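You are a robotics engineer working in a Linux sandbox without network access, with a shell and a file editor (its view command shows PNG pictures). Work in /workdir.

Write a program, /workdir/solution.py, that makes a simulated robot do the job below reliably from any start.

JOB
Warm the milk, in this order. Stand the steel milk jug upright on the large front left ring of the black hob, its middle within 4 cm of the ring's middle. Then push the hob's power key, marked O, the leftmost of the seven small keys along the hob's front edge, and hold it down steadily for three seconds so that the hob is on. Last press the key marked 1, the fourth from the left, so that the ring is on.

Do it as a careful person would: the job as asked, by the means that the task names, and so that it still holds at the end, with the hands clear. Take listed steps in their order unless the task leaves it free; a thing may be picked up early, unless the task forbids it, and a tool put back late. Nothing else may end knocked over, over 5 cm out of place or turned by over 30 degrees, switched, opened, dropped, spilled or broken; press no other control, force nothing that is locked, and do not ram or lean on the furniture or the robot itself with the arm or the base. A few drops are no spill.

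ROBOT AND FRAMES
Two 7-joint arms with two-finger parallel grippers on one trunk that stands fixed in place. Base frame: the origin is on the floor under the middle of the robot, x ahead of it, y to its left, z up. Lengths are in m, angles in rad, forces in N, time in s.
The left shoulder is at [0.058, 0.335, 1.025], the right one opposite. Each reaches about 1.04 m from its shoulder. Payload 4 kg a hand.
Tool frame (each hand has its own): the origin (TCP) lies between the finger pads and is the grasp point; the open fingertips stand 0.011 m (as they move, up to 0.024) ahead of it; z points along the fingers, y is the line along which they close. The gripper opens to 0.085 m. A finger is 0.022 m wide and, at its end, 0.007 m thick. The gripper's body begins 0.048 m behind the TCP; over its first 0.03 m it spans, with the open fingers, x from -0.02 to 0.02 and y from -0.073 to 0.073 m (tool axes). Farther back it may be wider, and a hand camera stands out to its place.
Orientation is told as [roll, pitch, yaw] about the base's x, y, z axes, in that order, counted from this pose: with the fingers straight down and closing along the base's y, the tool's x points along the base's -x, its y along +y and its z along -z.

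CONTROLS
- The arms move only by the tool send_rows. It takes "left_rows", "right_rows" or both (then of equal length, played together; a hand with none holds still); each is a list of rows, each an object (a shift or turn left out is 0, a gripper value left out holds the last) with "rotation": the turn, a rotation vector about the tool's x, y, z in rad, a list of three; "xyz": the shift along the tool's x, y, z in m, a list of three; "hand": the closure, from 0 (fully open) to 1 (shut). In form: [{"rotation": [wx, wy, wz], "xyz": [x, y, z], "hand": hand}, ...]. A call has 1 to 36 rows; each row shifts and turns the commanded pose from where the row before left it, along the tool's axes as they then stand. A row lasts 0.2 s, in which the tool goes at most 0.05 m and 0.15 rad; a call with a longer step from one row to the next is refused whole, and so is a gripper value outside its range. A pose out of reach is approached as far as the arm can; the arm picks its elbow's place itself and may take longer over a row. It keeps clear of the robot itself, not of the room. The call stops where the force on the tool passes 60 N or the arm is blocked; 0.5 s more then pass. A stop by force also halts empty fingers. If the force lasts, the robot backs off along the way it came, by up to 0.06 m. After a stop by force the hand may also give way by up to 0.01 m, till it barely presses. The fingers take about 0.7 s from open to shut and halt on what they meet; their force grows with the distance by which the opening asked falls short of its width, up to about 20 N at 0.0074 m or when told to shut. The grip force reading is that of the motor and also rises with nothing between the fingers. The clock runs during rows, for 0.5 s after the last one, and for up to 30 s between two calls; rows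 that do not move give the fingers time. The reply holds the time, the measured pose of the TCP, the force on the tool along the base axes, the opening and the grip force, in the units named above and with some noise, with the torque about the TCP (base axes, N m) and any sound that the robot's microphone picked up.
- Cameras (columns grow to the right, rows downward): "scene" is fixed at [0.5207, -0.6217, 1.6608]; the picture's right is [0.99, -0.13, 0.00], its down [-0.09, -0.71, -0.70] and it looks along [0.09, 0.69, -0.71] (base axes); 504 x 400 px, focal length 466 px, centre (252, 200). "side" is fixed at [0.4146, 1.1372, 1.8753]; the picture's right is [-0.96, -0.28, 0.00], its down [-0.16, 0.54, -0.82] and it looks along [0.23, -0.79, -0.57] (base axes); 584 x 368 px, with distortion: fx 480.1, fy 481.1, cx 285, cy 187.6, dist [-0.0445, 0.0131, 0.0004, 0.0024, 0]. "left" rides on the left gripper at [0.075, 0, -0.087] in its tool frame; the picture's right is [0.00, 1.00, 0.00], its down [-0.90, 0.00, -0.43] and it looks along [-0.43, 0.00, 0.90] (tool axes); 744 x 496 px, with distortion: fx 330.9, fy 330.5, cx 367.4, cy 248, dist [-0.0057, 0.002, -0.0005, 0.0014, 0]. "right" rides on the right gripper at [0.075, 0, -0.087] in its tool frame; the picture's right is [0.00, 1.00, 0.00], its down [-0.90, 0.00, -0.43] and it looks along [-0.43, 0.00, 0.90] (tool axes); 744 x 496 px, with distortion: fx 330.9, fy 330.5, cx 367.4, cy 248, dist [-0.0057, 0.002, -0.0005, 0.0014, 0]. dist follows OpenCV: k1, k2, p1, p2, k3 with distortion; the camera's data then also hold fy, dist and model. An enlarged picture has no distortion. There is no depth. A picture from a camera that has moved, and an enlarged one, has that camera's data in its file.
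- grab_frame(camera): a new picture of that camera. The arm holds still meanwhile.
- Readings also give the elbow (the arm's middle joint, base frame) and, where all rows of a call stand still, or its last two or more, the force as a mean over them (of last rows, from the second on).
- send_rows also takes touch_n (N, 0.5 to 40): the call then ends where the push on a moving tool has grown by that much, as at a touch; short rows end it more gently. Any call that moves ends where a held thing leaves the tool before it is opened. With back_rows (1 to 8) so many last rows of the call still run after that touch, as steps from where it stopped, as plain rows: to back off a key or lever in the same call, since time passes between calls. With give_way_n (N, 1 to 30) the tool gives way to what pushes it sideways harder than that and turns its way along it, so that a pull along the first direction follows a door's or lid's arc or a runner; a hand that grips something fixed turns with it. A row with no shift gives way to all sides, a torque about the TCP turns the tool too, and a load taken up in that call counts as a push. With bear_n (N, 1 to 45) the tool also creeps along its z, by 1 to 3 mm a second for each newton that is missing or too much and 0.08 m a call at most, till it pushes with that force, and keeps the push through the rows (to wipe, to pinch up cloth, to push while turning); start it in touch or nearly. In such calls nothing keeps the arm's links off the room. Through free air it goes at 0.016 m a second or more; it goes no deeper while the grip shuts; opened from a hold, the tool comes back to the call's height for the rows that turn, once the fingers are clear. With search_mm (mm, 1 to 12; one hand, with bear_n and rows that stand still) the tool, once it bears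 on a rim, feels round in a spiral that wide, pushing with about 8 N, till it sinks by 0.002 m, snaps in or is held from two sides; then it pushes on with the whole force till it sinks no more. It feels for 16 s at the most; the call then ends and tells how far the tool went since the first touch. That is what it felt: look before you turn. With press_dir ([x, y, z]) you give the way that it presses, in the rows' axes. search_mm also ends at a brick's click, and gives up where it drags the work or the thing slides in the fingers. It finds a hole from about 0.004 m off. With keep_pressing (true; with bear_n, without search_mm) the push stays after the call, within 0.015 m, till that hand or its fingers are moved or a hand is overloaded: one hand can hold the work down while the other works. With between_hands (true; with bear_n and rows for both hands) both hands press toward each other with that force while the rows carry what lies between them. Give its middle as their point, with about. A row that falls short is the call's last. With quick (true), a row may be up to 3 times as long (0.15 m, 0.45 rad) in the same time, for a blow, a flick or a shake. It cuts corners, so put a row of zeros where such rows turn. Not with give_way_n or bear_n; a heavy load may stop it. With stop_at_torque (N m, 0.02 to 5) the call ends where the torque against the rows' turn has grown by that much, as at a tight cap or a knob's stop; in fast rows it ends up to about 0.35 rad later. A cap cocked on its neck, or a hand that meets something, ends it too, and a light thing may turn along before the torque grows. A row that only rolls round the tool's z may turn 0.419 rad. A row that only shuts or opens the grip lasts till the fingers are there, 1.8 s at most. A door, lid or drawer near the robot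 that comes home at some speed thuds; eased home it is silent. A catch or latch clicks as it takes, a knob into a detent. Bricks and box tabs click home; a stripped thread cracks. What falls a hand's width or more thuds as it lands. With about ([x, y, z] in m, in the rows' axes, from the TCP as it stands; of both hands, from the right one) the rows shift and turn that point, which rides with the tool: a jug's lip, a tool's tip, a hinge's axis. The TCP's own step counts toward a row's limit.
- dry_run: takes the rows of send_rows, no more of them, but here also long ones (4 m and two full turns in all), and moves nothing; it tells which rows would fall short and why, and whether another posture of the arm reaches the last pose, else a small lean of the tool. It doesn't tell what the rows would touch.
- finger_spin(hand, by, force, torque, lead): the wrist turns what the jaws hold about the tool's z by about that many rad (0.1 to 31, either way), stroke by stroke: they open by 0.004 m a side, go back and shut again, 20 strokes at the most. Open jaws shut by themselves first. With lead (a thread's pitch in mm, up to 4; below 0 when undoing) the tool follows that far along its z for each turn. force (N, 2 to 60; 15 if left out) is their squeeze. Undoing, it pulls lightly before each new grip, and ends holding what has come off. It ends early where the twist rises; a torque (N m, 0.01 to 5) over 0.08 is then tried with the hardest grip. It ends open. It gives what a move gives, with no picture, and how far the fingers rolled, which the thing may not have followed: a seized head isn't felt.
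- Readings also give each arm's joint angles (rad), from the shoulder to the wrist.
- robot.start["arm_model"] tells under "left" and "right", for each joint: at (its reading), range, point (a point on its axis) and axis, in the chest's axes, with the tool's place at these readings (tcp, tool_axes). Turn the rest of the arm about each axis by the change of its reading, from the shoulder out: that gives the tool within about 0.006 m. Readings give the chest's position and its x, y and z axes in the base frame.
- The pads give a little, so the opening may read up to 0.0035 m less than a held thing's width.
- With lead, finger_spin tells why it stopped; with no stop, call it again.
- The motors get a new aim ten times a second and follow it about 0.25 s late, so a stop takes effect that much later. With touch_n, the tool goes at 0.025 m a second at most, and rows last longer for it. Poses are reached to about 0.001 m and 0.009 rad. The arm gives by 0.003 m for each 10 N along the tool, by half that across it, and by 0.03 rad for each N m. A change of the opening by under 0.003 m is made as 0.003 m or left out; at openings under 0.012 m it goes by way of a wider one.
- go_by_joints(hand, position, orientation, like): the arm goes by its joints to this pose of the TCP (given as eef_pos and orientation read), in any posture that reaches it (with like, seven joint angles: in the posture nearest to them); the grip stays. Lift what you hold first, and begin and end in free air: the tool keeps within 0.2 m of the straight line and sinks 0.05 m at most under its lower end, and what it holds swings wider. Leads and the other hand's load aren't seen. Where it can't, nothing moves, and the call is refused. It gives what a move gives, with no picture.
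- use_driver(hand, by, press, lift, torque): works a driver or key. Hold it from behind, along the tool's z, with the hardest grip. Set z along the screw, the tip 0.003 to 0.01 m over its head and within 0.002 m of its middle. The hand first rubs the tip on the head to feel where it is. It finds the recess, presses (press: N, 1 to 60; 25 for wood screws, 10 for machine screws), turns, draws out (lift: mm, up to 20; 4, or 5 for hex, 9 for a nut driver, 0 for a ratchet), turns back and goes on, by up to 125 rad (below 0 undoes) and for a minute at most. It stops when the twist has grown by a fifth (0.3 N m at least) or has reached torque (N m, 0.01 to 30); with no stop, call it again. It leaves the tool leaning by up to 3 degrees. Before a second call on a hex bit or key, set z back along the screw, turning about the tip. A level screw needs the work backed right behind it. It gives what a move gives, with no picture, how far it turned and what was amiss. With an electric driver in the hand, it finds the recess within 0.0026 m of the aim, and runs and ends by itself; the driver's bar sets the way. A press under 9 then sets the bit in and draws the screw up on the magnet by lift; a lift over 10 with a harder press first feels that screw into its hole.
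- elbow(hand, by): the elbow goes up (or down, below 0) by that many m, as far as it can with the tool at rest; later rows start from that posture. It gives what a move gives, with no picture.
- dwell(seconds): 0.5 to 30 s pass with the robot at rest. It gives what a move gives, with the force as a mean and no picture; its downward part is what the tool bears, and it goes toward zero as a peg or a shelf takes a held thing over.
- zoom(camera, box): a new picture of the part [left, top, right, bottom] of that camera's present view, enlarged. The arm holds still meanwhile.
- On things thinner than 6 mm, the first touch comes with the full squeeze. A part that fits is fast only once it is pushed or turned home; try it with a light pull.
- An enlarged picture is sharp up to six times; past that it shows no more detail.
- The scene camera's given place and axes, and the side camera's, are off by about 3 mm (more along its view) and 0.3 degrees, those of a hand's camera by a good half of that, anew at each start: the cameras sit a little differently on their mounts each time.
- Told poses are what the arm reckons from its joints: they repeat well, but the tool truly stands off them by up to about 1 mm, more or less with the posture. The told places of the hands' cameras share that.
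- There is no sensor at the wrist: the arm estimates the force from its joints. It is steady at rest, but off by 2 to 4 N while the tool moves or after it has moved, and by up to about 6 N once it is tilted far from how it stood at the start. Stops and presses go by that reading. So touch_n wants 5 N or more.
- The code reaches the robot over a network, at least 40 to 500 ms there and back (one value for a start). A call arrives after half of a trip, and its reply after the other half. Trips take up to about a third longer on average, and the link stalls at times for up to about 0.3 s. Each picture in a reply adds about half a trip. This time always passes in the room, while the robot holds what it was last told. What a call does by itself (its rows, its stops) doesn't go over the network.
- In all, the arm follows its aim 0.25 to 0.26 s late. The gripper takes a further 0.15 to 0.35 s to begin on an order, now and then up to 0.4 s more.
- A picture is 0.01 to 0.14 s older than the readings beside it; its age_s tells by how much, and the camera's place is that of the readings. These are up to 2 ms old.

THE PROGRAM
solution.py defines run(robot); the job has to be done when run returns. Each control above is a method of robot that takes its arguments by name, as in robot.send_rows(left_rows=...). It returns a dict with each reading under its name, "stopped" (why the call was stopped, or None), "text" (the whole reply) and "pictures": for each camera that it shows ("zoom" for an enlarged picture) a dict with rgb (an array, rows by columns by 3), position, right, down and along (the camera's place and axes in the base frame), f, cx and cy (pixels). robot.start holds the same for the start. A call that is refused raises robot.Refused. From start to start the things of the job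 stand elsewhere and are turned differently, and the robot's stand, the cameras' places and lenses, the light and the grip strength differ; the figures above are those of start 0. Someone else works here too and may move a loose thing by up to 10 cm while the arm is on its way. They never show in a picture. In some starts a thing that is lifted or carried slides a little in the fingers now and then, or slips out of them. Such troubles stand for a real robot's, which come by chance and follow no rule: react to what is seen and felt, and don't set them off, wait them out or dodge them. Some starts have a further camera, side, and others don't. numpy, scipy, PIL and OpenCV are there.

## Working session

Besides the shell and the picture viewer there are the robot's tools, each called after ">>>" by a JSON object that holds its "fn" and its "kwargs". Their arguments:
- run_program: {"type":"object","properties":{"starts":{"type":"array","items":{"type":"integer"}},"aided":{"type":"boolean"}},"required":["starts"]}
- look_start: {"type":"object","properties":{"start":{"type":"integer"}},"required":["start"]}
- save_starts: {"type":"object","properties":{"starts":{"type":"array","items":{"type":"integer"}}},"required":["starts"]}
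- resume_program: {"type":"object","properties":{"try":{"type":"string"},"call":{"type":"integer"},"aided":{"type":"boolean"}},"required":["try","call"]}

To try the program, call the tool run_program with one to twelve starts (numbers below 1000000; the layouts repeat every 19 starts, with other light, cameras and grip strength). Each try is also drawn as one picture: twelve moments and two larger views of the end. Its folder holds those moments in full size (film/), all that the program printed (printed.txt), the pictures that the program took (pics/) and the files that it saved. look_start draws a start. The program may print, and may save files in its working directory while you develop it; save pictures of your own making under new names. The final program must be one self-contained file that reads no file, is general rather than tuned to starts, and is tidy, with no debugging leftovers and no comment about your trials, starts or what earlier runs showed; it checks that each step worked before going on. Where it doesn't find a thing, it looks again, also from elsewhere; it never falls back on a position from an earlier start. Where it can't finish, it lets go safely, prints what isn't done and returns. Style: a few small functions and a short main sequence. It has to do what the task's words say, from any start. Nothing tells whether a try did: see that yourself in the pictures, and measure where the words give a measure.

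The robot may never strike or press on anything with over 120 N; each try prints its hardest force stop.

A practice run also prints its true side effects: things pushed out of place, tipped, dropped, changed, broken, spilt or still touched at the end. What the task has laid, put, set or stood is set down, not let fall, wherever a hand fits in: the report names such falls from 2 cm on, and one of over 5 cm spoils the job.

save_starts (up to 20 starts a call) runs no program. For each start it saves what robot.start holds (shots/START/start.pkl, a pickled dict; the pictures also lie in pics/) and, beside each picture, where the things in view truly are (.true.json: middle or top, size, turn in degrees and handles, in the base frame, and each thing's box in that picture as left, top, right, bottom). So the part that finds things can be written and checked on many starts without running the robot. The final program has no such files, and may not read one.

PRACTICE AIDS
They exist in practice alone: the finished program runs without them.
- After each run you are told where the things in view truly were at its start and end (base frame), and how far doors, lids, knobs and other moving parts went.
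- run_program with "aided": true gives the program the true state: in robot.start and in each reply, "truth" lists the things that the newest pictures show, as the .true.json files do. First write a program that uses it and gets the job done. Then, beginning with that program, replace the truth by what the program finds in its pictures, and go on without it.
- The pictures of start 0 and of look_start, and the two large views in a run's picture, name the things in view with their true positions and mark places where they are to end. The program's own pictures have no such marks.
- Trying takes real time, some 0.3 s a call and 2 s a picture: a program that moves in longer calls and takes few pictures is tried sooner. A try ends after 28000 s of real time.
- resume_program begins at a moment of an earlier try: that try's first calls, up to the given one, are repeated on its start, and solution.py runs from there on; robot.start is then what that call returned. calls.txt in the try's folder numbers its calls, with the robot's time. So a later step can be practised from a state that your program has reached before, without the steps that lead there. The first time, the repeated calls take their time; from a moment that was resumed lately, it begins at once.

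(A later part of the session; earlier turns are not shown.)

```bash
cd /workdir; cat dev/sol.py; echo ------; cat dev/wrap.py; ls runs | tail
```

```text
"""Stands the milk jug on the hob's large front left ring, then switches on the hob and that ring.

Things are found by fitting their outlines to the edges in the pictures. A pose is (x, y, z, yaw)
in the base frame: for the hob, the middle of its large ring with yaw toward the wall; for the jug,
the middle of its foot with yaw toward its handle. Lengths are in m, angles in rad, forces in N.
"""
import contextlib
import itertools
from collections import namedtuple

import cv2
import numpy as np
from scipy.spatial import cKDTree
from scipy.spatial.transform import Rotation

UP = np.array([0.0, 0.0, 1.0])

# The hand, in the tool frame. A box is (half width in x, least |y|, greatest |y|, front z).
FINGERS_DOWN = np.diag([-1.0, 1.0, -1.0])
WRIST_TO_TCP, WRIST_REACH = 0.31, 0.715
SHUT_FINGERTIP = np.array([-0.011, 0.0, 0.024])
OPEN_FINGER_SIDE = np.array([(0.01, 0.0448, -0.026), (0.01, 0.049, -0.026),
                             (0.01, 0.049, 0.0085), (0.01, 0.0448, 0.0085)])
HAND_BOXES = np.array([(0.011, 0.036, 0.055, 0.014), (0.02, 0.03, 0.073, -0.028),
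                       (0.02, 0.0, 0.073, -0.048), (0.04, 0.0, 0.073, -0.078)])

# The hob, from the middle of its large ring. A ring is (ahead, left, radius).
HOB_FRONT, HOB_BACK, HOB_LEFT, HOB_RIGHT, HOB_THICKNESS = -0.185, 0.335, 0.146, -0.441, 0.006
HOB_RINGS = [(0.0, 0.0, 0.105), (0.2, 0.0, 0.075), (-0.01, -0.295, 0.075), (0.19, -0.295, 0.09)]
POWER_KEY, RING_KEY, RING_DISPLAY = (-0.161, -0.0175, 0.0), (-0.161, -0.1575, 0.0), (-0.122, 0.0, 0.0)

# The jug, from the middle of its foot, with the middle line of its wire handle.
JUG_RADIUS, JUG_SHOULDER, RIM_RADIUS, JUG_HEIGHT, WIRE_RADIUS = 0.038, 0.053, 0.0315, 0.088, 0.004
HANDLE = np.array([(0.036, 0, 0.078), (0.043, 0, 0.077), (0.05, 0, 0.076), (0.057, 0, 0.075),
                   (0.061, 0, 0.072), (0.063, 0, 0.066), (0.063, 0, 0.056), (0.0625, 0, 0.046),
                   (0.062, 0, 0.036), (0.061, 0, 0.028), (0.056, 0, 0.022), (0.048, 0, 0.022), (0.04, 0, 0.022)])

SURVEY_TURNS = (0.12, 0.5, -0.1)  # how far outward the resting hands look, one look after another
CARRY_HEIGHT = 0.012              # over the glass: low, so that a jug that slips lands upright
ON_RING = 0.015                   # how near the ring's middle the jug has to stand

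Grasp = namedtuple("Grasp", "swing tilt height")


class Failure(Exception):
    """A step could not be done."""


# Geometry

def heading(angle):
    return np.stack([np.cos(angle), np.sin(angle), np.zeros_like(angle)], -1)


def bearing(start, end):
    way = end[..., :2] - start[..., :2]
    return np.arctan2(way[..., 1], way[..., 0])


def apart(one, other):
    return np.linalg.norm(one[..., :2] - other[..., :2], axis=-1)


def grid(*axes):
    return np.stack(np.meshgrid(*axes, indexing="ij"), -1).reshape(-1, len(axes))


def arc(middle, radius, start=0.0, end=2 * np.pi, count=49):
    return middle + radius * heading(np.linspace(start, end, count))


def placed(shape, poses):
    """The points of a shape in the base frame, for one pose or for each of many."""
    shape = np.asarray(shape)
    x, y, z, yaw = poses.T.reshape(4, *poses.shape[:-1], *[1] * (shape.ndim - 1))
    flat = (shape[..., 0] + 1j * shape[..., 1]) * np.exp(1j * yaw)
    return np.stack([flat.real + x, flat.imag + y, shape[..., 2] + z], -1)


def from_ring(hob, points):
    """How far points lie ahead of the large ring's middle, and how far to its left."""
    way = points[..., :3] - hob[:3]
    return way @ heading(hob[3]), way @ heading(hob[3] + np.pi / 2)


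def beyond_glass(hob, points):
    ahead, left = from_ring(hob, points)
    return np.max([HOB_FRONT - ahead, ahead - HOB_BACK, HOB_RIGHT - left, left - HOB_LEFT], 0)


def worktop(hob):
    """Points all over the hob's glass and the worktop beside it."""
    points = placed(grid(np.arange(-0.2, 0.2, 0.004), np.arange(-0.8, 0.8, 0.004), [0.0]), hob)
    points[beyond_glass(hob, points) > 0, 2] -= HOB_THICKNESS
    return points


def tool_axes(azimuth, tilt):
    """Fingers leaning from straight down toward the azimuth, closing level, camera on top."""
    along, across = np.sin(tilt) * heading(azimuth) - np.cos(tilt) * UP, heading(azimuth - np.pi / 2)
    return np.column_stack([np.cross(across, along), across, along])


# Seeing

HOB_CORNERS = grid([HOB_FRONT, HOB_BACK], [HOB_LEFT, HOB_RIGHT], [0.0])
HOB_OUTLINE = np.array([arc((ahead, left, 0), radius) for ahead, left, radius in HOB_RINGS]
                       + [np.linspace(HOB_CORNERS[a], HOB_CORNERS[b], 49) for a, b in ((0, 1), (0, 2), (1, 3))])
RIM_OUTLINE = arc(JUG_HEIGHT * UP, RIM_RADIUS)[None]
NEAR_FOOT = arc(0.001 * UP, JUG_RADIUS, -1.45, 1.45, 13)
JUG_OUTLINE = np.array([RIM_OUTLINE[0, first:first + 13] for first in (0, 12, 24, 36)] + [NEAR_FOOT]
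                       + [np.linspace(end, end + JUG_SHOULDER * UP, 13) for end in NEAR_FOOT[[0, -1]]])
HANDLE_OUTWARD = np.cross(np.gradient(HANDLE, axis=0), (0, 1, 0))
HANDLE_OUTLINE = np.array([HANDLE + side * WIRE_RADIUS * way / np.linalg.norm(way, axis=-1, keepdims=True)
                           for way in (HANDLE_OUTWARD, np.array([0, 1, 0])) for side in (1, -1)])
FINGERS_OUTLINE = np.array([np.linspace(OPEN_FINGER_SIDE[i - 1], OPEN_FINGER_SIDE[i], 13) * (1, side, 1)
                            for i in range(4) for side in (1, -1)])


class View:
    """A picture, freed of distortion, with the direction and the strength of its edges."""

    def __init__(self, picture, correction=0.0):
        lens = np.array([[picture["f"], 0, picture["cx"] - 0.5],
                         [0, picture.get("fy", picture["f"]), picture["cy"] - 0.5], [0, 0, 1]])
        self.position, self.focal = np.array(picture["position"]) + correction, picture["f"]
        self.matrix = lens @ np.array([picture["right"], picture["down"], picture["along"]])
        self.rgb = cv2.undistort(np.float32(picture["rgb"]), lens, np.float64(picture.get("dist", [0] * 5)))
        tone = cv2.GaussianBlur(np.sqrt(self.rgb + 4), (0, 0), 0.7)
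        slope = cv2.Sobel(tone, -1, 1, 0, scale=1 / 8) + 1j * cv2.Sobel(tone, -1, 0, 1, scale=1 / 8)
        self.edges = np.dstack([(slope ** 2).real.mean(2), (slope ** 2).imag.mean(2), (abs(slope) ** 2).mean(2)])

    def pixels(self, points):
        seen = (points - self.position) @ self.matrix.T
        return np.float32(seen[..., :2] / np.maximum(seen[..., 2:], 1e-3))

    def sample(self, image, points):
        pixels = self.pixels(points).reshape(-1, 1, 2)
        parts = np.array_split(pixels, len(pixels) // 30000 + 1)
        return np.vstack([cv2.remap(image, part, None, cv2.INTER_LINEAR) for part in parts]).reshape(points.shape)

    def match(self, outline, poses, slack):
        """For each pose, how well edges within about the slack run along the outline: 1 at best."""
        blur = slack * self.focal / np.linalg.norm(poses[:, :3].mean(0) - self.position)
        edges = cv2.GaussianBlur(self.edges, (0, 0), max(blur, 0.5))
        edges /= edges[..., 2:] + 0.015
        matches = []
        for part in np.array_split(poses, len(poses) // 4000 + 1):
            curves = placed(outline, part)
            step = np.diff(self.pixels(curves) @ (1, 1j))
            across = -(step / (abs(step) + 1e-9)) ** 2
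            found = self.sample(edges, (curves[:, :, 1:] + curves[:, :, :-1]) / 2)
            matches.append((found[..., 0] * across.real + found[..., 1] * across.imag).mean((1, 2)))
        return np.concatenate(matches)


def best_pose(views, outline, poses, slack):
    matches = sum(view.match(outline, poses, slack) for view in views)
    return poses[matches.argmax()], matches.max()


def fit(views, outline, pose, span, step, turns=(0.0,)):
    """The best pose within about the span of the given one, by ever finer steps, and its match."""
    shifts = np.arange(-span, span + step / 2, step)
    for shrink in (1, 0.5, 0.25, 0.1):
        poses = pose + shrink * grid(shifts, shifts, shifts, turns)
        pose, match = best_pose(views, outline, poses, step * max(0.7 * shrink, 0.35))
    return pose, match


def fit_hob(views, pose):
    return fit(views, HOB_OUTLINE, pose, 0.012, 0.004, np.linspace(-0.03, 0.03, 5))


def spot_hob(views):
    """Searches all that is in reach for the large ring, then turns the whole hob about it."""
    poses = grid(np.arange(0.2, 1.15, 0.008), np.arange(-1.0, 1.0, 0.008), np.arange(0.83, 0.95, 0.012), [0.0])
    poses = poses[np.hypot(poses[:, 0], poses[:, 1]) < 1.15]
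    matches = sum(view.match(HOB_OUTLINE[:1, ::2], poses, 0.003) for view in views)
    turns = grid([0], [0], [0], np.radians(np.arange(-90, 90, 1.5)))
    poses = (poses[np.argsort(-matches)[:60], None] + turns).reshape(-1, 4)
    return fit_hob(views, best_pose(views, HOB_OUTLINE, poses, 0.003)[0])


def spot_jug(views, feet):
    """The one of these points on which an upright jug is best seen, and its match."""
    matches = sum(view.match(JUG_OUTLINE, np.column_stack([feet, bearing(feet, view.position)]), 0.002)
                  for view in views)
    return feet[matches.argmax()], matches.max()


def spot_handle(views, foot):
    """The jug's pose with its handle's direction. A handle that does not show is behind the jug."""
    jug, match = best_pose(views, HANDLE_OUTLINE, grid(*foot[:3, None], np.radians(np.arange(0, 360, 2))), 0.0007)
    return jug if match > 0.3 else np.append(foot[:3], bearing(views[-1].position, foot))


# The arms

class Arm:
    def __init__(self, robot, side):
        self.robot, self.side, self.reply = robot, side, robot.start
        self.shoulder = np.add(robot.start["chest position"], robot.start["arm_model"][side]["point"][1])
        point, axes = self.pose()
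        view = View(robot.start["pictures"][side])
        fingers, match = fit([view], FINGERS_OUTLINE @ axes.T, np.append(point, 0), 0.008, 0.001)
        # The fingers' place is known, so where they seem to be tells how the camera sits on its mount.
        self.camera_shift = (point - fingers[:3]) @ axes if match > 0.7 else np.zeros(3)

    def read(self, name):
        return self.reply[f"{self.side}_{name}"]

    def pose(self):
        turn = Rotation.from_euler("xyz", self.read("orientation"))
        return np.array(self.read("eef_pos")), turn.as_matrix() @ FINGERS_DOWN

    def send(self, rows, **options):
        self.reply = self.robot.send_rows(**{f"{self.side}_rows": rows}, **options)

    def move(self, point, axes, speed=0.15, **options):
        """Goes straight to a pose, starting and stopping gently, and tells whether it got there."""
        start, now = self.pose()
        turn = Rotation.from_matrix(now.T @ axes).as_rotvec()
        count = int(1.2 * max(np.linalg.norm(point - start) / (0.2 * speed), np.linalg.norm(turn) / 0.08)) + 2
        pace = np.minimum(np.minimum(np.arange(count), np.arange(count)[::-1]) + 1, 3)
        rows = []
        for share in pace / pace.sum():
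            rows.append({"xyz": (share * (point - start) @ now).tolist(), "rotation": (share * turn).tolist()})
            now = now @ Rotation.from_rotvec(share * turn).as_matrix()
        for first in range(0, count, 36):
            self.send(rows[first:first + 36], **options)
            if self.reply["stopped"]:
                return False
        return np.linalg.norm(self.pose()[0] - point) < 0.005

    def rest_pose(self, outward=SURVEY_TURNS[0]):
        azimuth = outward * np.sign(self.shoulder[1])
        return self.shoulder + 0.47 * heading(azimuth) + 0.14 * UP, tool_axes(azimuth, np.pi / 4)

    def unfold(self):
        """Brings the arm by its joints into a posture with the elbow up and the camera on top."""
        point, axes = self.rest_pose()
        orientation = Rotation.from_matrix(axes @ FINGERS_DOWN).as_euler("xyz")
        with contextlib.suppress(self.robot.Refused):
            self.reply = self.robot.go_by_joints(hand=self.side, position=point.tolist(),
                                                 orientation=orientation.tolist(), like=[-0.12, 0.3, 0, 1.6, 0, 0.8, 0])

    def rest(self, outward=SURVEY_TURNS[0]):
        point, axes = self.rest_pose(outward)
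        if np.linalg.norm(self.pose()[0] - point) > 0.01:
            self.move(point, axes)

    def look(self):
        picture = self.robot.grab_frame(camera=self.side)["pictures"][self.side]
        return View(picture, self.pose()[1] @ self.camera_shift)

    def look_at(self, target, azimuth, distance=0.3):
        self.move(target[:3] + distance * (0.78 * UP - 0.63 * heading(azimuth)), tool_axes(azimuth, np.pi / 4))
        return self.look()


def take_arm(arms, *places):
    """The arm that best reaches all the places; the other one is drawn back."""
    near, far = sorted(arms, key=lambda arm: max(apart(arm.shoulder, place) for place in places))
    far.rest()
    return near


# Finding

def survey(robot, arms, outward):
    """A view from each camera, with the arms drawn back."""
    for arm in arms:
        arm.rest(outward)
    fixed = [name for name in ("scene", "side") if name in robot.start["pictures"]]
    return [View(robot.grab_frame(camera=name)["pictures"][name]) for name in fixed] + [arm.look() for arm in arms]


def find_hob(robot, arms):
    """Spots the hob from afar, then measures it with the camera of the hand that will press its keys."""
    for outward in SURVEY_TURNS:
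        hob, match = spot_hob(survey(robot, arms, outward))
        if match > 0.6:
            arm = take_arm(arms, placed(POWER_KEY, hob))
            hob, match = fit_hob([arm.look_at(placed((-0.04, -0.12, 0), hob), hob[3])], hob)
            if match > 0.6:
                return hob
    raise Failure("the hob was not found")


def find_jug(arm, hob, guess):
    """The jug's pose near the guess, or None, and a view of the worktop between it and the ring."""
    views = [arm.look_at(placed((-0.05, 0.7 * from_ring(hob, guess)[1], 0), hob), hob[3]),
             arm.look_at(guess, bearing(arm.shoulder, guess))]
    feet = worktop(hob)
    foot, match = spot_jug(views, feet[apart(feet, guess) < 0.2])
    rim, rim_match = fit(views, RIM_OUTLINE, np.append(foot, 0), 0.006, 0.002)
    return spot_handle(views, rim) if min(match, rim_match) > 1.0 else None, views[0]


# Planning

def grasp_pose(arm, foot, swing, tilt, height):
    """The hand's pose round a jug on this point, swung that far from the straight way to it."""
    axes = tool_axes(bearing(arm.shoulder, foot) + swing, tilt)
    return foot[:3] + height * UP - 0.003 * axes[:, 2], axes


def room_for_hand(jug, point, axes):
    """The least gap between the open hand, on its way in, and the jug's handle or near rim."""
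    near_rim = jug[:3] + (JUG_HEIGHT - 0.002) * UP - (RIM_RADIUS - 0.003) * np.cross(UP, axes[:, 1])
    x, y, z = ((np.vstack([placed(HANDLE, jug), near_rim]) - point) @ axes).T[..., None]
    half_width, inner, outer, front = HAND_BOXES.T
    gaps = np.maximum([abs(x) - half_width, np.maximum(inner - abs(y), abs(y) - outer), z - front], 0)
    return np.linalg.norm(gaps, axis=0).min() - WIRE_RADIUS


def plan_grasp(arm, jug, hob):
    """The lowest, straightest grasp of the jug's body that clears the handle and reaches the ring."""
    merits = {}
    for grasp in itertools.starmap(Grasp, itertools.product(
            np.radians(np.arange(-60, 61, 4)), np.radians(np.arange(35, 76, 5)), (0.06, 0.064, 0.068, 0.072))):
        poses = [grasp_pose(arm, jug, *grasp), grasp_pose(arm, hob, *grasp._replace(swing=0.0))]
        stretch = max(np.linalg.norm(point - WRIST_TO_TCP * axes[:, 2] - arm.shoulder) for point, axes in poses)
        room = room_for_hand(jug, *poses[0])
        from_the_front = np.cos(bearing(arm.shoulder, jug) + grasp.swing - hob[3]) > 0.15
        if from_the_front and stretch < WRIST_REACH and room > 0.003:
            merits[grasp] = (min(room, 0.01) - 0.004 * grasp.swing ** 2 - 0.008 * abs(grasp.tilt - 0.95)
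                             - 0.3 * grasp.height - 0.05 * max(stretch - 0.69, 0))
    if not merits:
        raise Failure("no grasp of the jug is within reach")
    return max(merits, key=merits.get)


def plan_corner(view, jug, hob):
    """Where the way from the jug to the ring should bend to keep clear of things on the worktop."""
    edges = cv2.GaussianBlur(view.edges, (0, 0), 1.5)
    hull = np.vstack([arc(0 * UP, JUG_RADIUS + 0.008), arc(JUG_HEIGHT * UP, JUG_RADIUS), *HANDLE_OUTLINE * (1.1, 2, 1)])
    cv2.fillConvexPoly(edges, np.int32(cv2.convexHull(view.pixels(placed(hull, jug)))), 0)
    points = worktop(hob)
    clutter = cKDTree(points[(view.sample(edges, points)[:, 2] > 0.2) & (beyond_glass(hob, points) > 0.015)])

    def cost(start, end):
        crowding = np.maximum(0.075 - clutter.query(np.linspace(start[:3], end[:3], 30))[0], 0)
        return apart(start, end) * (1 + 10000 * np.mean(crowding ** 2))

    corners = placed(grid(np.arange(-0.1, 0.1, 0.01), np.linspace(0, 1, 15) * from_ring(hob, jug)[1], [0.0]), hob)
    return min(corners, key=lambda corner: cost(jug, corner) + cost(corner, hob))


def stations(jug, corner, hob):
    """Short steps for the jug's foot; shorter at the glass's edge, where a slipped jug would trip."""
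    foot, *ends = [np.append(place[:2], hob[2] + CARRY_HEIGHT) for place in (jug, corner, hob)]
    yield foot
    for end in ends:
        while apart(foot, end) > 0.002:
            gap = beyond_glass(hob, foot) - JUG_RADIUS
            step = min(gap + 0.018, 0.06) if gap > -0.008 else 0.06
            foot = foot + (end - foot) * min(step / apart(foot, end), 1)
            yield foot


# Doing

def take_jug(arm, jug, grasp):
    """Closes in on the jug, checking its place at each stage, and tells whether it is held."""
    for back, speed in ((0.1, 0.15), (0.045, 0.06), (0.0, 0.04)):
        point, axes = grasp_pose(arm, jug, *grasp)
        arrived = arm.move(point - back * axes[:, 2], axes, speed)
        jug, match = fit([arm.look()], RIM_OUTLINE, jug, 0.006, 0.002)
        if not arrived or match < 0.6:
            return False
    arm.send([{"hand": 1}])
    return 0.066 < arm.read("grip_width") < 0.08


def carry_jug(arm, jug, hob, grasp, corner):
    """Carries the jug to the ring, or as far as it stays fast in the grip, and sets it down there."""
    width = arm.read("grip_width")
    for foot in stations(jug, corner, hob):
        swing = grasp.swing * min(apart(foot, hob) / apart(jug, hob), 1)
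        arrived = arm.move(*grasp_pose(arm, foot, *grasp._replace(swing=swing)), speed=0.07)
        # The jug narrows toward its rim, so the fingers close as it slides down between them.
        if not arrived or arm.read("grip_width") < width - 0.0016:
            break
    point, axes = arm.pose()
    arm.move(point - (CARRY_HEIGHT + 2 * HOB_THICKNESS) * UP, axes, speed=0.015, touch_n=6)
    return foot


def let_go(arm):
    arm.send([{"hand": 0}])
    point, axes = arm.pose()
    arm.move(point - 0.11 * axes[:, 2], axes, speed=0.07)


def place_jug(robot, arms, hob):
    """Takes, carries and sets down the jug until it is seen standing on the ring."""
    for outward in SURVEY_TURNS:
        guess, _ = spot_jug(survey(robot, arms, outward), worktop(hob))
        arm = take_arm(arms, guess, hob)
        for _ in range(8):
            jug, view = find_jug(arm, hob, guess)
            if jug is None:
                break
            if apart(jug, hob) < ON_RING:
                return
            grasp, corner = plan_grasp(arm, jug, hob), plan_corner(view, jug, hob)
            guess = carry_jug(arm, jug, hob, grasp, corner) if take_jug(arm, jug, grasp) else jug
            let_go(arm)
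    raise Failure("the jug was not found, or would not stay in the grip")


def press(arm, hob, key, forces, seconds=0):
    """Pushes a key with the shut fingertips, harder until it clicks, and holds it down that long."""
    axes = tool_axes(hob[3], np.radians(28))
    point = placed(key, hob) - axes @ SHUT_FINGERTIP
    if not (arm.move(point + 0.03 * UP, axes) and arm.move(point + 0.006 * UP, axes, speed=0.05)):
        raise Failure("the keys are out of reach")
    for force in forces:
        arm.send([{}] * 4, bear_n=force, press_dir=(-UP @ axes).tolist(), keep_pressing=True)
        clicked = "click" in arm.reply["text"]
        if clicked:
            break
    if clicked and seconds:
        arm.robot.dwell(seconds=seconds)
    arm.move(point + 0.04 * UP, axes)
    return clicked


def ring_is_on(arm, hob):
    """Whether the ring's display shows its red figure."""
    view = arm.look_at(placed(RING_DISPLAY, hob), hob[3], distance=0.15)
    patch = np.linspace(-0.012, 0.012, 25)
    redness = view.sample(view.rgb, placed(RING_DISPLAY + grid(patch, patch, [0.0]), hob)) @ (1, -2, 1)
    return np.percentile(redness, 98) > 50


def switch_on(arms, hob):
    """Holds the power key for three seconds and presses key 1, until the ring is seen to be on."""
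    arm = take_arm(arms, placed(POWER_KEY, hob))
    arm.send([{"hand": 1}])
    for forces in ((14, 24), (24, 34), (34, 44)):
        if press(arm, hob, POWER_KEY, forces, seconds=3) and press(arm, hob, RING_KEY, forces) and ring_is_on(arm, hob):
            arm.send([{"hand": 0}])
            return arm
    raise Failure("the ring's display stays dark")


def run(robot):
    arms = [Arm(robot, side) for side in ("left", "right")]
    for arm in arms:
        arm.unfold()
    try:
        undone = "standing the jug on the ring, and switching on the hob and the ring"
        hob = find_hob(robot, arms)
        place_jug(robot, arms, hob)
        undone = "switching on the hob and the ring"
        arm = switch_on(arms, hob)
        undone = "keeping the jug on the ring"
        jug, _ = find_jug(arm, hob, hob)
        if jug is None or apart(jug, hob) > 1.5 * ON_RING:
            place_jug(robot, arms, hob)
    except (Failure, robot.Refused) as reason:
        print(f"Not done: {undone}; {reason}.")
    for arm in arms:
        arm.rest()
------


import time as _time
def _log(*a): open('log.txt','a').write(' '.join(str(np.round(x,4).tolist()) if isinstance(x,(np.ndarray,float,np.floating)) else str(x) for x in a)+'\n')
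def _wrap(name,show):
    f=globals()[name]
    def g(*a,**k):
        t=_time.process_time(); r=f(*a,**k); _log(name,*show(a,r),f'[{_time.process_time()-t:.1f}s]'); return r
    globals()[name]=g
_wrap('fit',lambda a,r:(a[1].shape[0],r[0],round(r[1],2),'shift',(r[0]-a[2]).round(4)))
_wrap('spot_jug',lambda a,r:(len(a[0]),r[0],round(r[1],2)))
_wrap('best_pose',lambda a,r:()) if 0 else None
_wrap('spot_handle',lambda a,r:(round(np.degrees(r[3])),round(best_pose(a[0],HANDLE_OUTLINE,grid(*a[1][:3,None],np.radians(np.arange(0,360,2))),0.0007)[1],2)))
_wrap('plan_grasp',lambda a,r:(a[0].side,np.degrees(r[:2]).round(),r[2],'room',room_for_hand(a[1],*grasp_pose(a[0],a[1],*r))))
_wrap('plan_corner',lambda a,r:(np.array(from_ring(a[2],a[1])),np.array(from_ring(a[2],r))))
_wrap('take_jug',lambda a,r:(r,a[0].read('grip_width')))
_wrap('carry_jug',lambda a,r:(np.array(from_ring(a[2],r)),a[0].read('grip_width'),a[0].reply['stopped']))
_wrap('press',lambda a,r:(r,))
_wrap('ring_is_on',lambda a,r:(r,))
_pc=np.percentile
def _perc(x,q):
    r=_pc(x,q); _log('redness',r); return r
np.percentile=_perc
_send=Arm.send
def _s(self,rows,**k):
    _send(self,rows,**k); heard=[l for l in self.reply['text'].split('\n') if l.startswith('heard')]
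    _log('     ',self.side,'t',self.reply['t'],len(rows),self.read('eef_pos'),'F',self.read('contact_force'),'w',self.read('grip_width'),self.read('joint angles'),(self.reply['stopped'] or '')[:90],*heard)
Arm.send=_s
_move=Arm.move
def _m(self,point,axes,*a,**k):
    r=_move(self,point,axes,*a,**k); e=Rotation.from_matrix(self.pose()[1].T@axes).magnitude()
    if (not r or e>0.03) and 'touch_n' not in k: _log('OFF',self.side,self.pose()[0]-point,e)
    return r
Arm.move=_m
007_start15
007_start16
007_start17
007_start4
007_start5
007_start6
007_start7
007_start8
008_start38
008_start47
```

```bash
cd /workdir; cut -c1-230 runs/008_start47/log.txt; cat dev/util.py; ls dev
```

```text
fit 8 [0.4588, -0.0264, 1.1596, 0.0] 0.9 shift [-0.0004, -0.0016, 0.0012, 0.0] [0.2s]
fit 8 [0.3239, -0.4329, 1.2022, 0.0] 0.86 shift [-0.0039, 0.0011, 0.0046, 0.0] [0.2s]
fit 7 [0.6194, -0.6428, 0.8852, -0.7816] 1.93 shift [0.0034, -0.0028, -0.0048, 0.0038] [1.1s]
      right t 25.8 11 [0.3731, -0.5673, 1.1201] F [0.1, -0.2, -0.6] w 0.0853 [-0.679, -0.3, -0.127, 2.155, 0.265, 0.525, -0.41] 
fit 7 [0.615, -0.6434, 0.8862, -0.7764] 0.92 shift [-0.0044, -0.0006, 0.001, 0.0052] [0.3s]
      right t 29.1 11 [0.5246, -0.3906, 1.1656] F [-2.8, -0.7, -0.8] w 0.0853 [-0.229, -0.138, -0.075, 1.887, -0.052, 0.613, 0.056] 
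spot_jug 4 [0.8813, -0.3779, 0.8802] 2.25 [1.6s]
      right t 34.8 11 [0.6282, -0.2876, 1.1208] F [-1.4, -1.1, -1.0] w 0.0853 [0.131, 0.408, -0.466, 1.443, 1.0, 1.271, -1.611] 
      right t 38.0 12 [0.6937, -0.3681, 1.1142] F [-2.7, -0.7, -1.7] w 0.0853 [-0.611, 0.375, -0.768, 1.585, 0.618, 0.545, -0.475] 
spot_jug 2 [0.8813, -0.3779, 0.8802] 1.5 [0.2s]
fit 1 [0.8798, -0.3776, 0.8787, 0.0] 1.79 shift [-0.0015, 0.0003, -0.0015, 0.0] [0.0s]
spot_handle 66 1.57 [0.0s]
plan_grasp right [8.0, 55.0] 0.06 room 0.0087 [0.2s]
plan_corner [0.0027, 0.3752] [0.0, 0.0] [0.0s]
      right t 41.0 8 [0.7955, -0.3845, 0.9973] F [-2.6, -0.4, -1.2] w 0.0853 [-0.4, 0.651, -0.379, 1.607, 0.853, -0.023, -0.567] 
fit 1 [0.8774, -0.3766, 0.8803, 1.1519] 0.95 shift [-0.0024, 0.001, 0.0016, 0.0] [0.0s]
      right t 43.2 7 [0.8377, -0.3799, 0.9677] F [-3.1, -1.7, -1.9] w 0.0853 [-0.304, 0.757, -0.286, 1.491, 0.827, -0.04, -0.567] 
fit 1 [0.8777, -0.3766, 0.8795, 1.1519] 0.96 shift [0.0003, 0.0, -0.0008, 0.0] [0.0s]
      right t 45.8 8 [0.8756, -0.3769, 0.9411] F [-2.8, -2.1, -1.5] w 0.0853 [-0.3, 0.874, -0.328, 1.353, 0.843, 0.005, -0.539] 
fit 1 [0.8772, -0.3771, 0.8802, 1.1519] 0.95 shift [-0.0005, -0.0005, 0.0007, 0.0] [0.0s]
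      right t 47.9 1 [0.8757, -0.3769, 0.9416] F [-3.4, -2.1, -1.5] w 0.0745 [-0.295, 0.873, -0.321, 1.353, 0.841, 0.003, -0.543] 
take_jug True 0.0745 [0.3s]
      right t 50.8 3 [0.8772, -0.378, 0.9594] F [-3.0, -0.3, -2.2] w 0.07 [-0.339, 0.866, -0.407, 1.326, 0.85, 0.072, -0.511] 
      right t 52.7 11 [0.8776, -0.3782, 0.9594] F [-3.8, -0.1, -1.6] w 0.07 [-0.333, 0.864, -0.396, 1.33, 0.846, 0.059, -0.511] stopped in row 6 (right hand): the force on the tool changed by as much as was asked; the 
carry_jug [0.0027, 0.3752] 0.07 stopped in row 6 (right hand): the force on the tool changed by as much as was asked; the commanded pose now lies on the row's line, as far along as the tool got [0.0s]
      right t 54.7 1 [0.8768, -0.3781, 0.9584] F [-2.4, -0.4, -1.4] w 0.0853 [-0.33, 0.862, -0.387, 1.335, 0.845, 0.051, -0.515] 
      right t 57.6 11 [0.7874, -0.386, 1.0217] F [-3.1, -0.7, -1.6] w 0.0853 [-0.459, 0.614, -0.459, 1.614, 0.813, 0.023, -0.508] 
      right t 61.2 15 [0.6282, -0.2893, 1.1204] F [-0.9, 0.5, -1.5] w 0.0853 [0.714, 0.374, 0.408, 1.47, 0.646, 1.045, -1.384] 
      right t 64.5 12 [0.692, -0.368, 1.1316] F [-2.1, -1.4, -1.0] w 0.0853 [-0.129, 0.269, -0.086, 1.559, 0.047, 0.531, -0.031] 
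spot_jug 2 [0.8813, -0.3779, 0.8802] 1.55 [0.2s]
fit 1 [0.8846, -0.3789, 0.8749, 0.0] 1.78 shift [0.0033, -0.001, -0.0053, 0.0] [0.0s]
spot_handle 64 1.57 [0.0s]
plan_grasp right [4.0, 55.0] 0.06 room 0.0087 [0.2s]
plan_corner [0.0071, 0.3776] [0.0, 0.0] [0.0s]
      right t 67.7 9 [0.8001, -0.3805, 0.994] F [-2.9, -1.4, -1.5] w 0.0853 [-0.248, 0.632, -0.211, 1.613, 0.04, -0.04, 0.115] 
fit 1 [0.8804, -0.3779, 0.8803, 1.117] 0.95 shift [-0.0042, 0.001, 0.0054, 0.0] [0.0s]
      right t 69.8 6 [0.8411, -0.3779, 0.968] F [-3.5, -1.0, -1.5] w 0.0853 [-0.215, 0.745, -0.192, 1.491, 0.044, -0.04, 0.12] 
fit 1 [0.8806, -0.3777, 0.8799, 1.117] 0.96 shift [0.0002, 0.0002, -0.0004, 0.0] [0.0s]
      right t 72.3 8 [0.8782, -0.3779, 0.9412] F [-2.6, -0.7, -1.5] w 0.0853 [-0.188, 0.853, -0.173, 1.36, 0.038, -0.019, 0.113] 
fit 1 [0.8786, -0.3777, 0.8816, 1.117] 0.96 shift [-0.002, 0.0, 0.0017, 0.0] [0.0s]
      right t 74.3 1 [0.878, -0.3784, 0.9411] F [-2.9, -0.9, -1.8] w 0.0752 [-0.188, 0.853, -0.173, 1.361, 0.038, -0.021, 0.113] 
take_jug True 0.0752 [0.3s]
      right t 75.5 3 [0.8826, -0.3784, 0.9602] F [-2.0, 0.0, -4.8] w 0.0752 [-0.175, 0.833, -0.157, 1.323, 0.035, 0.037, 0.11] 
      right t 77.5 7 [0.839, -0.4218, 0.9596] F [-0.7, -0.8, -4.5] w 0.0752 [-0.257, 0.759, -0.173, 1.491, 0.038, -0.052, 0.112] 
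      right t 79.8 7 [0.7958, -0.4616, 0.9595] F [-1.9, -0.4, -4.7] w 0.0752 [-0.278, 0.688, -0.119, 1.641, 0.007, -0.143, 0.089] 
      right t 81.8 7 [0.7546, -0.5051, 0.9601] F [-2.2, 0.9, -4.3] w 0.0752 [-0.365, 0.635, -0.134, 1.752, 0.017, -0.201, 0.077] 
      right t 83.2 4 [0.7305, -0.5264, 0.9604] F [-1.4, -0.2, -4.8] w 0.0752 [-0.386, 0.602, -0.112, 1.813, 0.007, -0.229, 0.073] 
      right t 85.3 7 [0.6892, -0.5687, 0.9592] F [-2.0, -0.2, -4.4] w 0.0752 [-0.456, 0.562, -0.099, 1.904, 0.012, -0.284, 0.058] 
      right t 87.3 7 [0.6456, -0.6109, 0.9601] F [-0.8, 0.4, -6.1] w 0.0752 [-0.51, 0.522, -0.066, 1.983, -0.002, -0.321, 0.042] 
      right t 89.0 5 [0.6127, -0.6413, 0.9594] F [-1.1, 0.6, -4.2] w 0.0752 [-0.56, 0.499, -0.049, 2.033, 0.002, -0.351, 0.026] 
      right t 91.4 11 [0.6133, -0.6419, 0.9471] F [-0.5, 0.4, -1.0] w 0.0752 [-0.569, 0.531, -0.056, 2.047, 0.01, -0.403, 0.021] stopped in row 9 (right hand): the force on the tool changed by as much as was asked; the 
carry_jug [0.0, 0.0] 0.0752 stopped in row 9 (right hand): the force on the tool changed by as much as was asked; the commanded pose now lies on the row's line, as far along as the tool got [0.1s]
      right t 92.6 1 [0.6134, -0.642, 0.9473] F [-0.1, 0.4, -1.2] w 0.0853 [-0.565, 0.527, -0.052, 2.04, 0.007, -0.386, 0.023] 
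      right t 95.5 11 [0.534, -0.5982, 1.0099] F [-2.0, -0.4, -0.6] w 0.0853 [-0.602, 0.236, -0.082, 2.241, 0.03, -0.293, -0.003] 
      right t 99.9 9 [0.4447, -0.4748, 1.1193] F [-1.2, -0.6, -1.8] w 0.0853 [0.796, -0.227, 0.604, 2.082, -2.178, -0.965, 1.723] 
      right t 102.0 6 [0.4495, -0.5525, 1.132] F [-1.2, -0.3, -1.4] w 0.0853 [0.88, -0.466, 0.925, 2.054, -2.189, -0.784, 2.274] 
spot_jug 2 [0.6122, -0.6463, 0.8862] 1.4 [0.2s]
fit 1 [0.612, -0.6444, 0.8871, 0.0] 1.71 shift [-0.0002, 0.0019, 0.0009, 0.0] [0.0s]
spot_handle 34 1.13 [0.0s]
      right t 104.3 1 [0.4495, -0.5521, 1.132] F [-0.5, 0.0, -1.3] w 0.0 [0.878, -0.466, 0.923, 2.056, -2.187, -0.782, 2.272] 
      right t 106.9 9 [0.4862, -0.542, 0.9426] F [-0.2, -1.2, 0.5] w 0.0 [1.916, -0.476, 1.993, 2.082, -1.972, -0.756, 1.714] 
      right t 108.4 4 [0.487, -0.5421, 0.9186] F [-1.8, -0.2, 0.4] w 0.0 [1.972, -0.52, 2.058, 2.115, -1.862, -0.73, 1.606] 
      right t 109.8 4 [0.4873, -0.5424, 0.9118] F [-5.3, -0.6, 13.4] w 0.0 [1.993, -0.532, 2.08, 2.129, -1.813, -0.724, 1.559]  heard: click
      right t 114.7 3 [0.4866, -0.5418, 0.9461] F [-0.4, -0.1, -0.4] w 0.0 [1.888, -0.489, 1.953, 2.072, -1.983, -0.777, 1.728] 
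OFF right [-0.0002, 0.0002, -0.0065] 0.0082
press True [0.0s]
      right t 116.7 7 [0.3886, -0.6427, 0.9424] F [-0.2, 0.8, -0.4] w 0.0 [1.349, -0.49, 1.805, 2.175, -2.005, -0.616, 2.077] 
      right t 118.2 4 [0.3891, -0.6415, 0.9187] F [0.2, -1.2, 0.7] w 0.0 [1.438, -0.499, 1.929, 2.213, -1.888, -0.55, 1.965] 
      right t 119.6 4 [0.3892, -0.6417, 0.9115] F [-4.7, 1.1, 15.8] w 0.0 [1.47, -0.504, 1.969, 2.229, -1.827, -0.532, 1.906]  heard: click
      right t 121.0 3 [0.3881, -0.6424, 0.9471] F [-1.6, 0.7, -0.6] w 0.0 [1.332, -0.478, 1.794, 2.168, -2.044, -0.613, 2.112] 
OFF right [-0.0006, -0.0005, -0.0055] 0.0046
press True [0.0s]
      right t 123.4 9 [0.4608, -0.4917, 1.0037] F [-0.3, 0.1, -1.8] w 0.0 [1.822, -0.106, 1.838, 2.337, -1.728, -0.599, 1.241] 
redness 107.3467
ring_is_on True [0.1s]
      right t 125.3 1 [0.4607, -0.4916, 1.0037] F [-0.2, 0.2, -1.7] w 0.0853 [1.82, -0.105, 1.836, 2.337, -1.728, -0.597, 1.241] 
      right t 127.5 6 [0.4443, -0.4754, 1.1201] F [-1.4, 0.8, -1.2] w 0.0853 [2.34, 0.246, 2.576, 2.082, -2.69, -0.634, 2.288] 
      right t 129.6 6 [0.4506, -0.5389, 1.1195] F [-1.6, 0.1, -1.5] w 0.0853 [2.562, 0.178, 3.081, 2.075, -3.046, -0.459, 3.044] 
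OFF right [0.0009, 0.0129, -0.0007] 0.0591
spot_jug 2 [0.6065, -0.6406, 0.8862] 1.38 [0.1s]
fit 1 [0.6102, -0.6423, 0.8858, 0.0] 1.72 shift [0.0037, -0.0017, -0.0004, 0.0] [0.0s]
spot_handle 36 1.26 [0.0s]
      right t 131.2 8 [0.4679, -0.504, 1.1294] F [-0.6, -1.1, -1.7] w 0.0853 [2.602, 0.187, 3.039, 2.047, -3.068, -0.496, 3.065] 
OFF right [-0.056, -0.1131, -0.0356] 0.353
import json,cv2,numpy as np,pickle,glob
def load(path):
    c=json.load(open(path[:-4]+'.json')); c={k:(np.array(v) if isinstance(v,list) else v) for k,v in c.items()}
    c['rgb']=cv2.imread(path)[:,:,::-1].copy(); return c
def project(c,P):
    d=np.asarray(P,float)-c['position']; z=d@c['along']; x=d@c['right']/z; y=d@c['down']/z
    if 'dist' in c:
        k1,k2,p1,p2,k3=c['dist']; r=x*x+y*y; g=1+r*(k1+r*(k2+r*k3))
        x,y=x*g+2*p1*x*y+p2*(r+2*x*x),y*g+p1*(r+2*y*y)+2*p2*x*y
    return np.stack([c['cx']+c['f']*x,c['cy']+c.get('fy',c['f'])*y],-1)
def ray(c,u,v):
    x=(u-c['cx'])/c['f'];y=(v-c['cy'])/c.get('fy',c['f'])
    if 'dist' in c: x,y=cv2.undistortPoints(np.array([[[x,y]]],float),np.eye(3),c['dist'])[0,0]
    d=c['along']+x*c['right']+y*c['down']; return d/np.linalg.norm(d)
def onz(c,u,v,z):
    d=ray(c,u,v); return c['position']+d*(z-c['position'][2])/d[2]
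def save(p,im): cv2.imwrite(p,np.ascontiguousarray(im[:,:,::-1]))
def things(i):
    th={}
    for f in glob.glob(f'/workdir/shots/{i}/pics/*.true.json'):
        for t in json.load(open(f))['things']: th[t['name']]=t
    return th
def start(i): return pickle.load(open(f'/workdir/shots/{i}/start.pkl','rb'))
def log(run):
    L=pickle.load(open(f'/workdir/runs/{run}/log.pkl','rb'))
    for e in L:
        e['view']['rgb']=cv2.imdecode(e['view']['rgb'],1)
        T=e['truth']; j=T['milk jug']; ha=np.radians(j['yaw']+90); J=np.array(j['centre'])-0.0145*np.array([np.cos(ha),np.sin(ha),0]); J[2]=j['foot_top_z'][0]
        e['J']=J; e['ha']=ha; e['ring']=np.array(T['hob front left ring']['top']); e['yaw']=np.radians(T['hob front left ring']['yaw']+90)
    return L
aided.py
base.py
e1.py
e2.py
e3.py
e4.py
f1.py
g1.py
keep
m.py
per.py
showlog.py
sol.py
t1.py
t10.py
t11.py
t12.py
t13.py
t14.py
t2.py
t3.py
t4.py
t5.py
t6.py
t7.py
t8.py
t9.py
util.py
wrap.py
```

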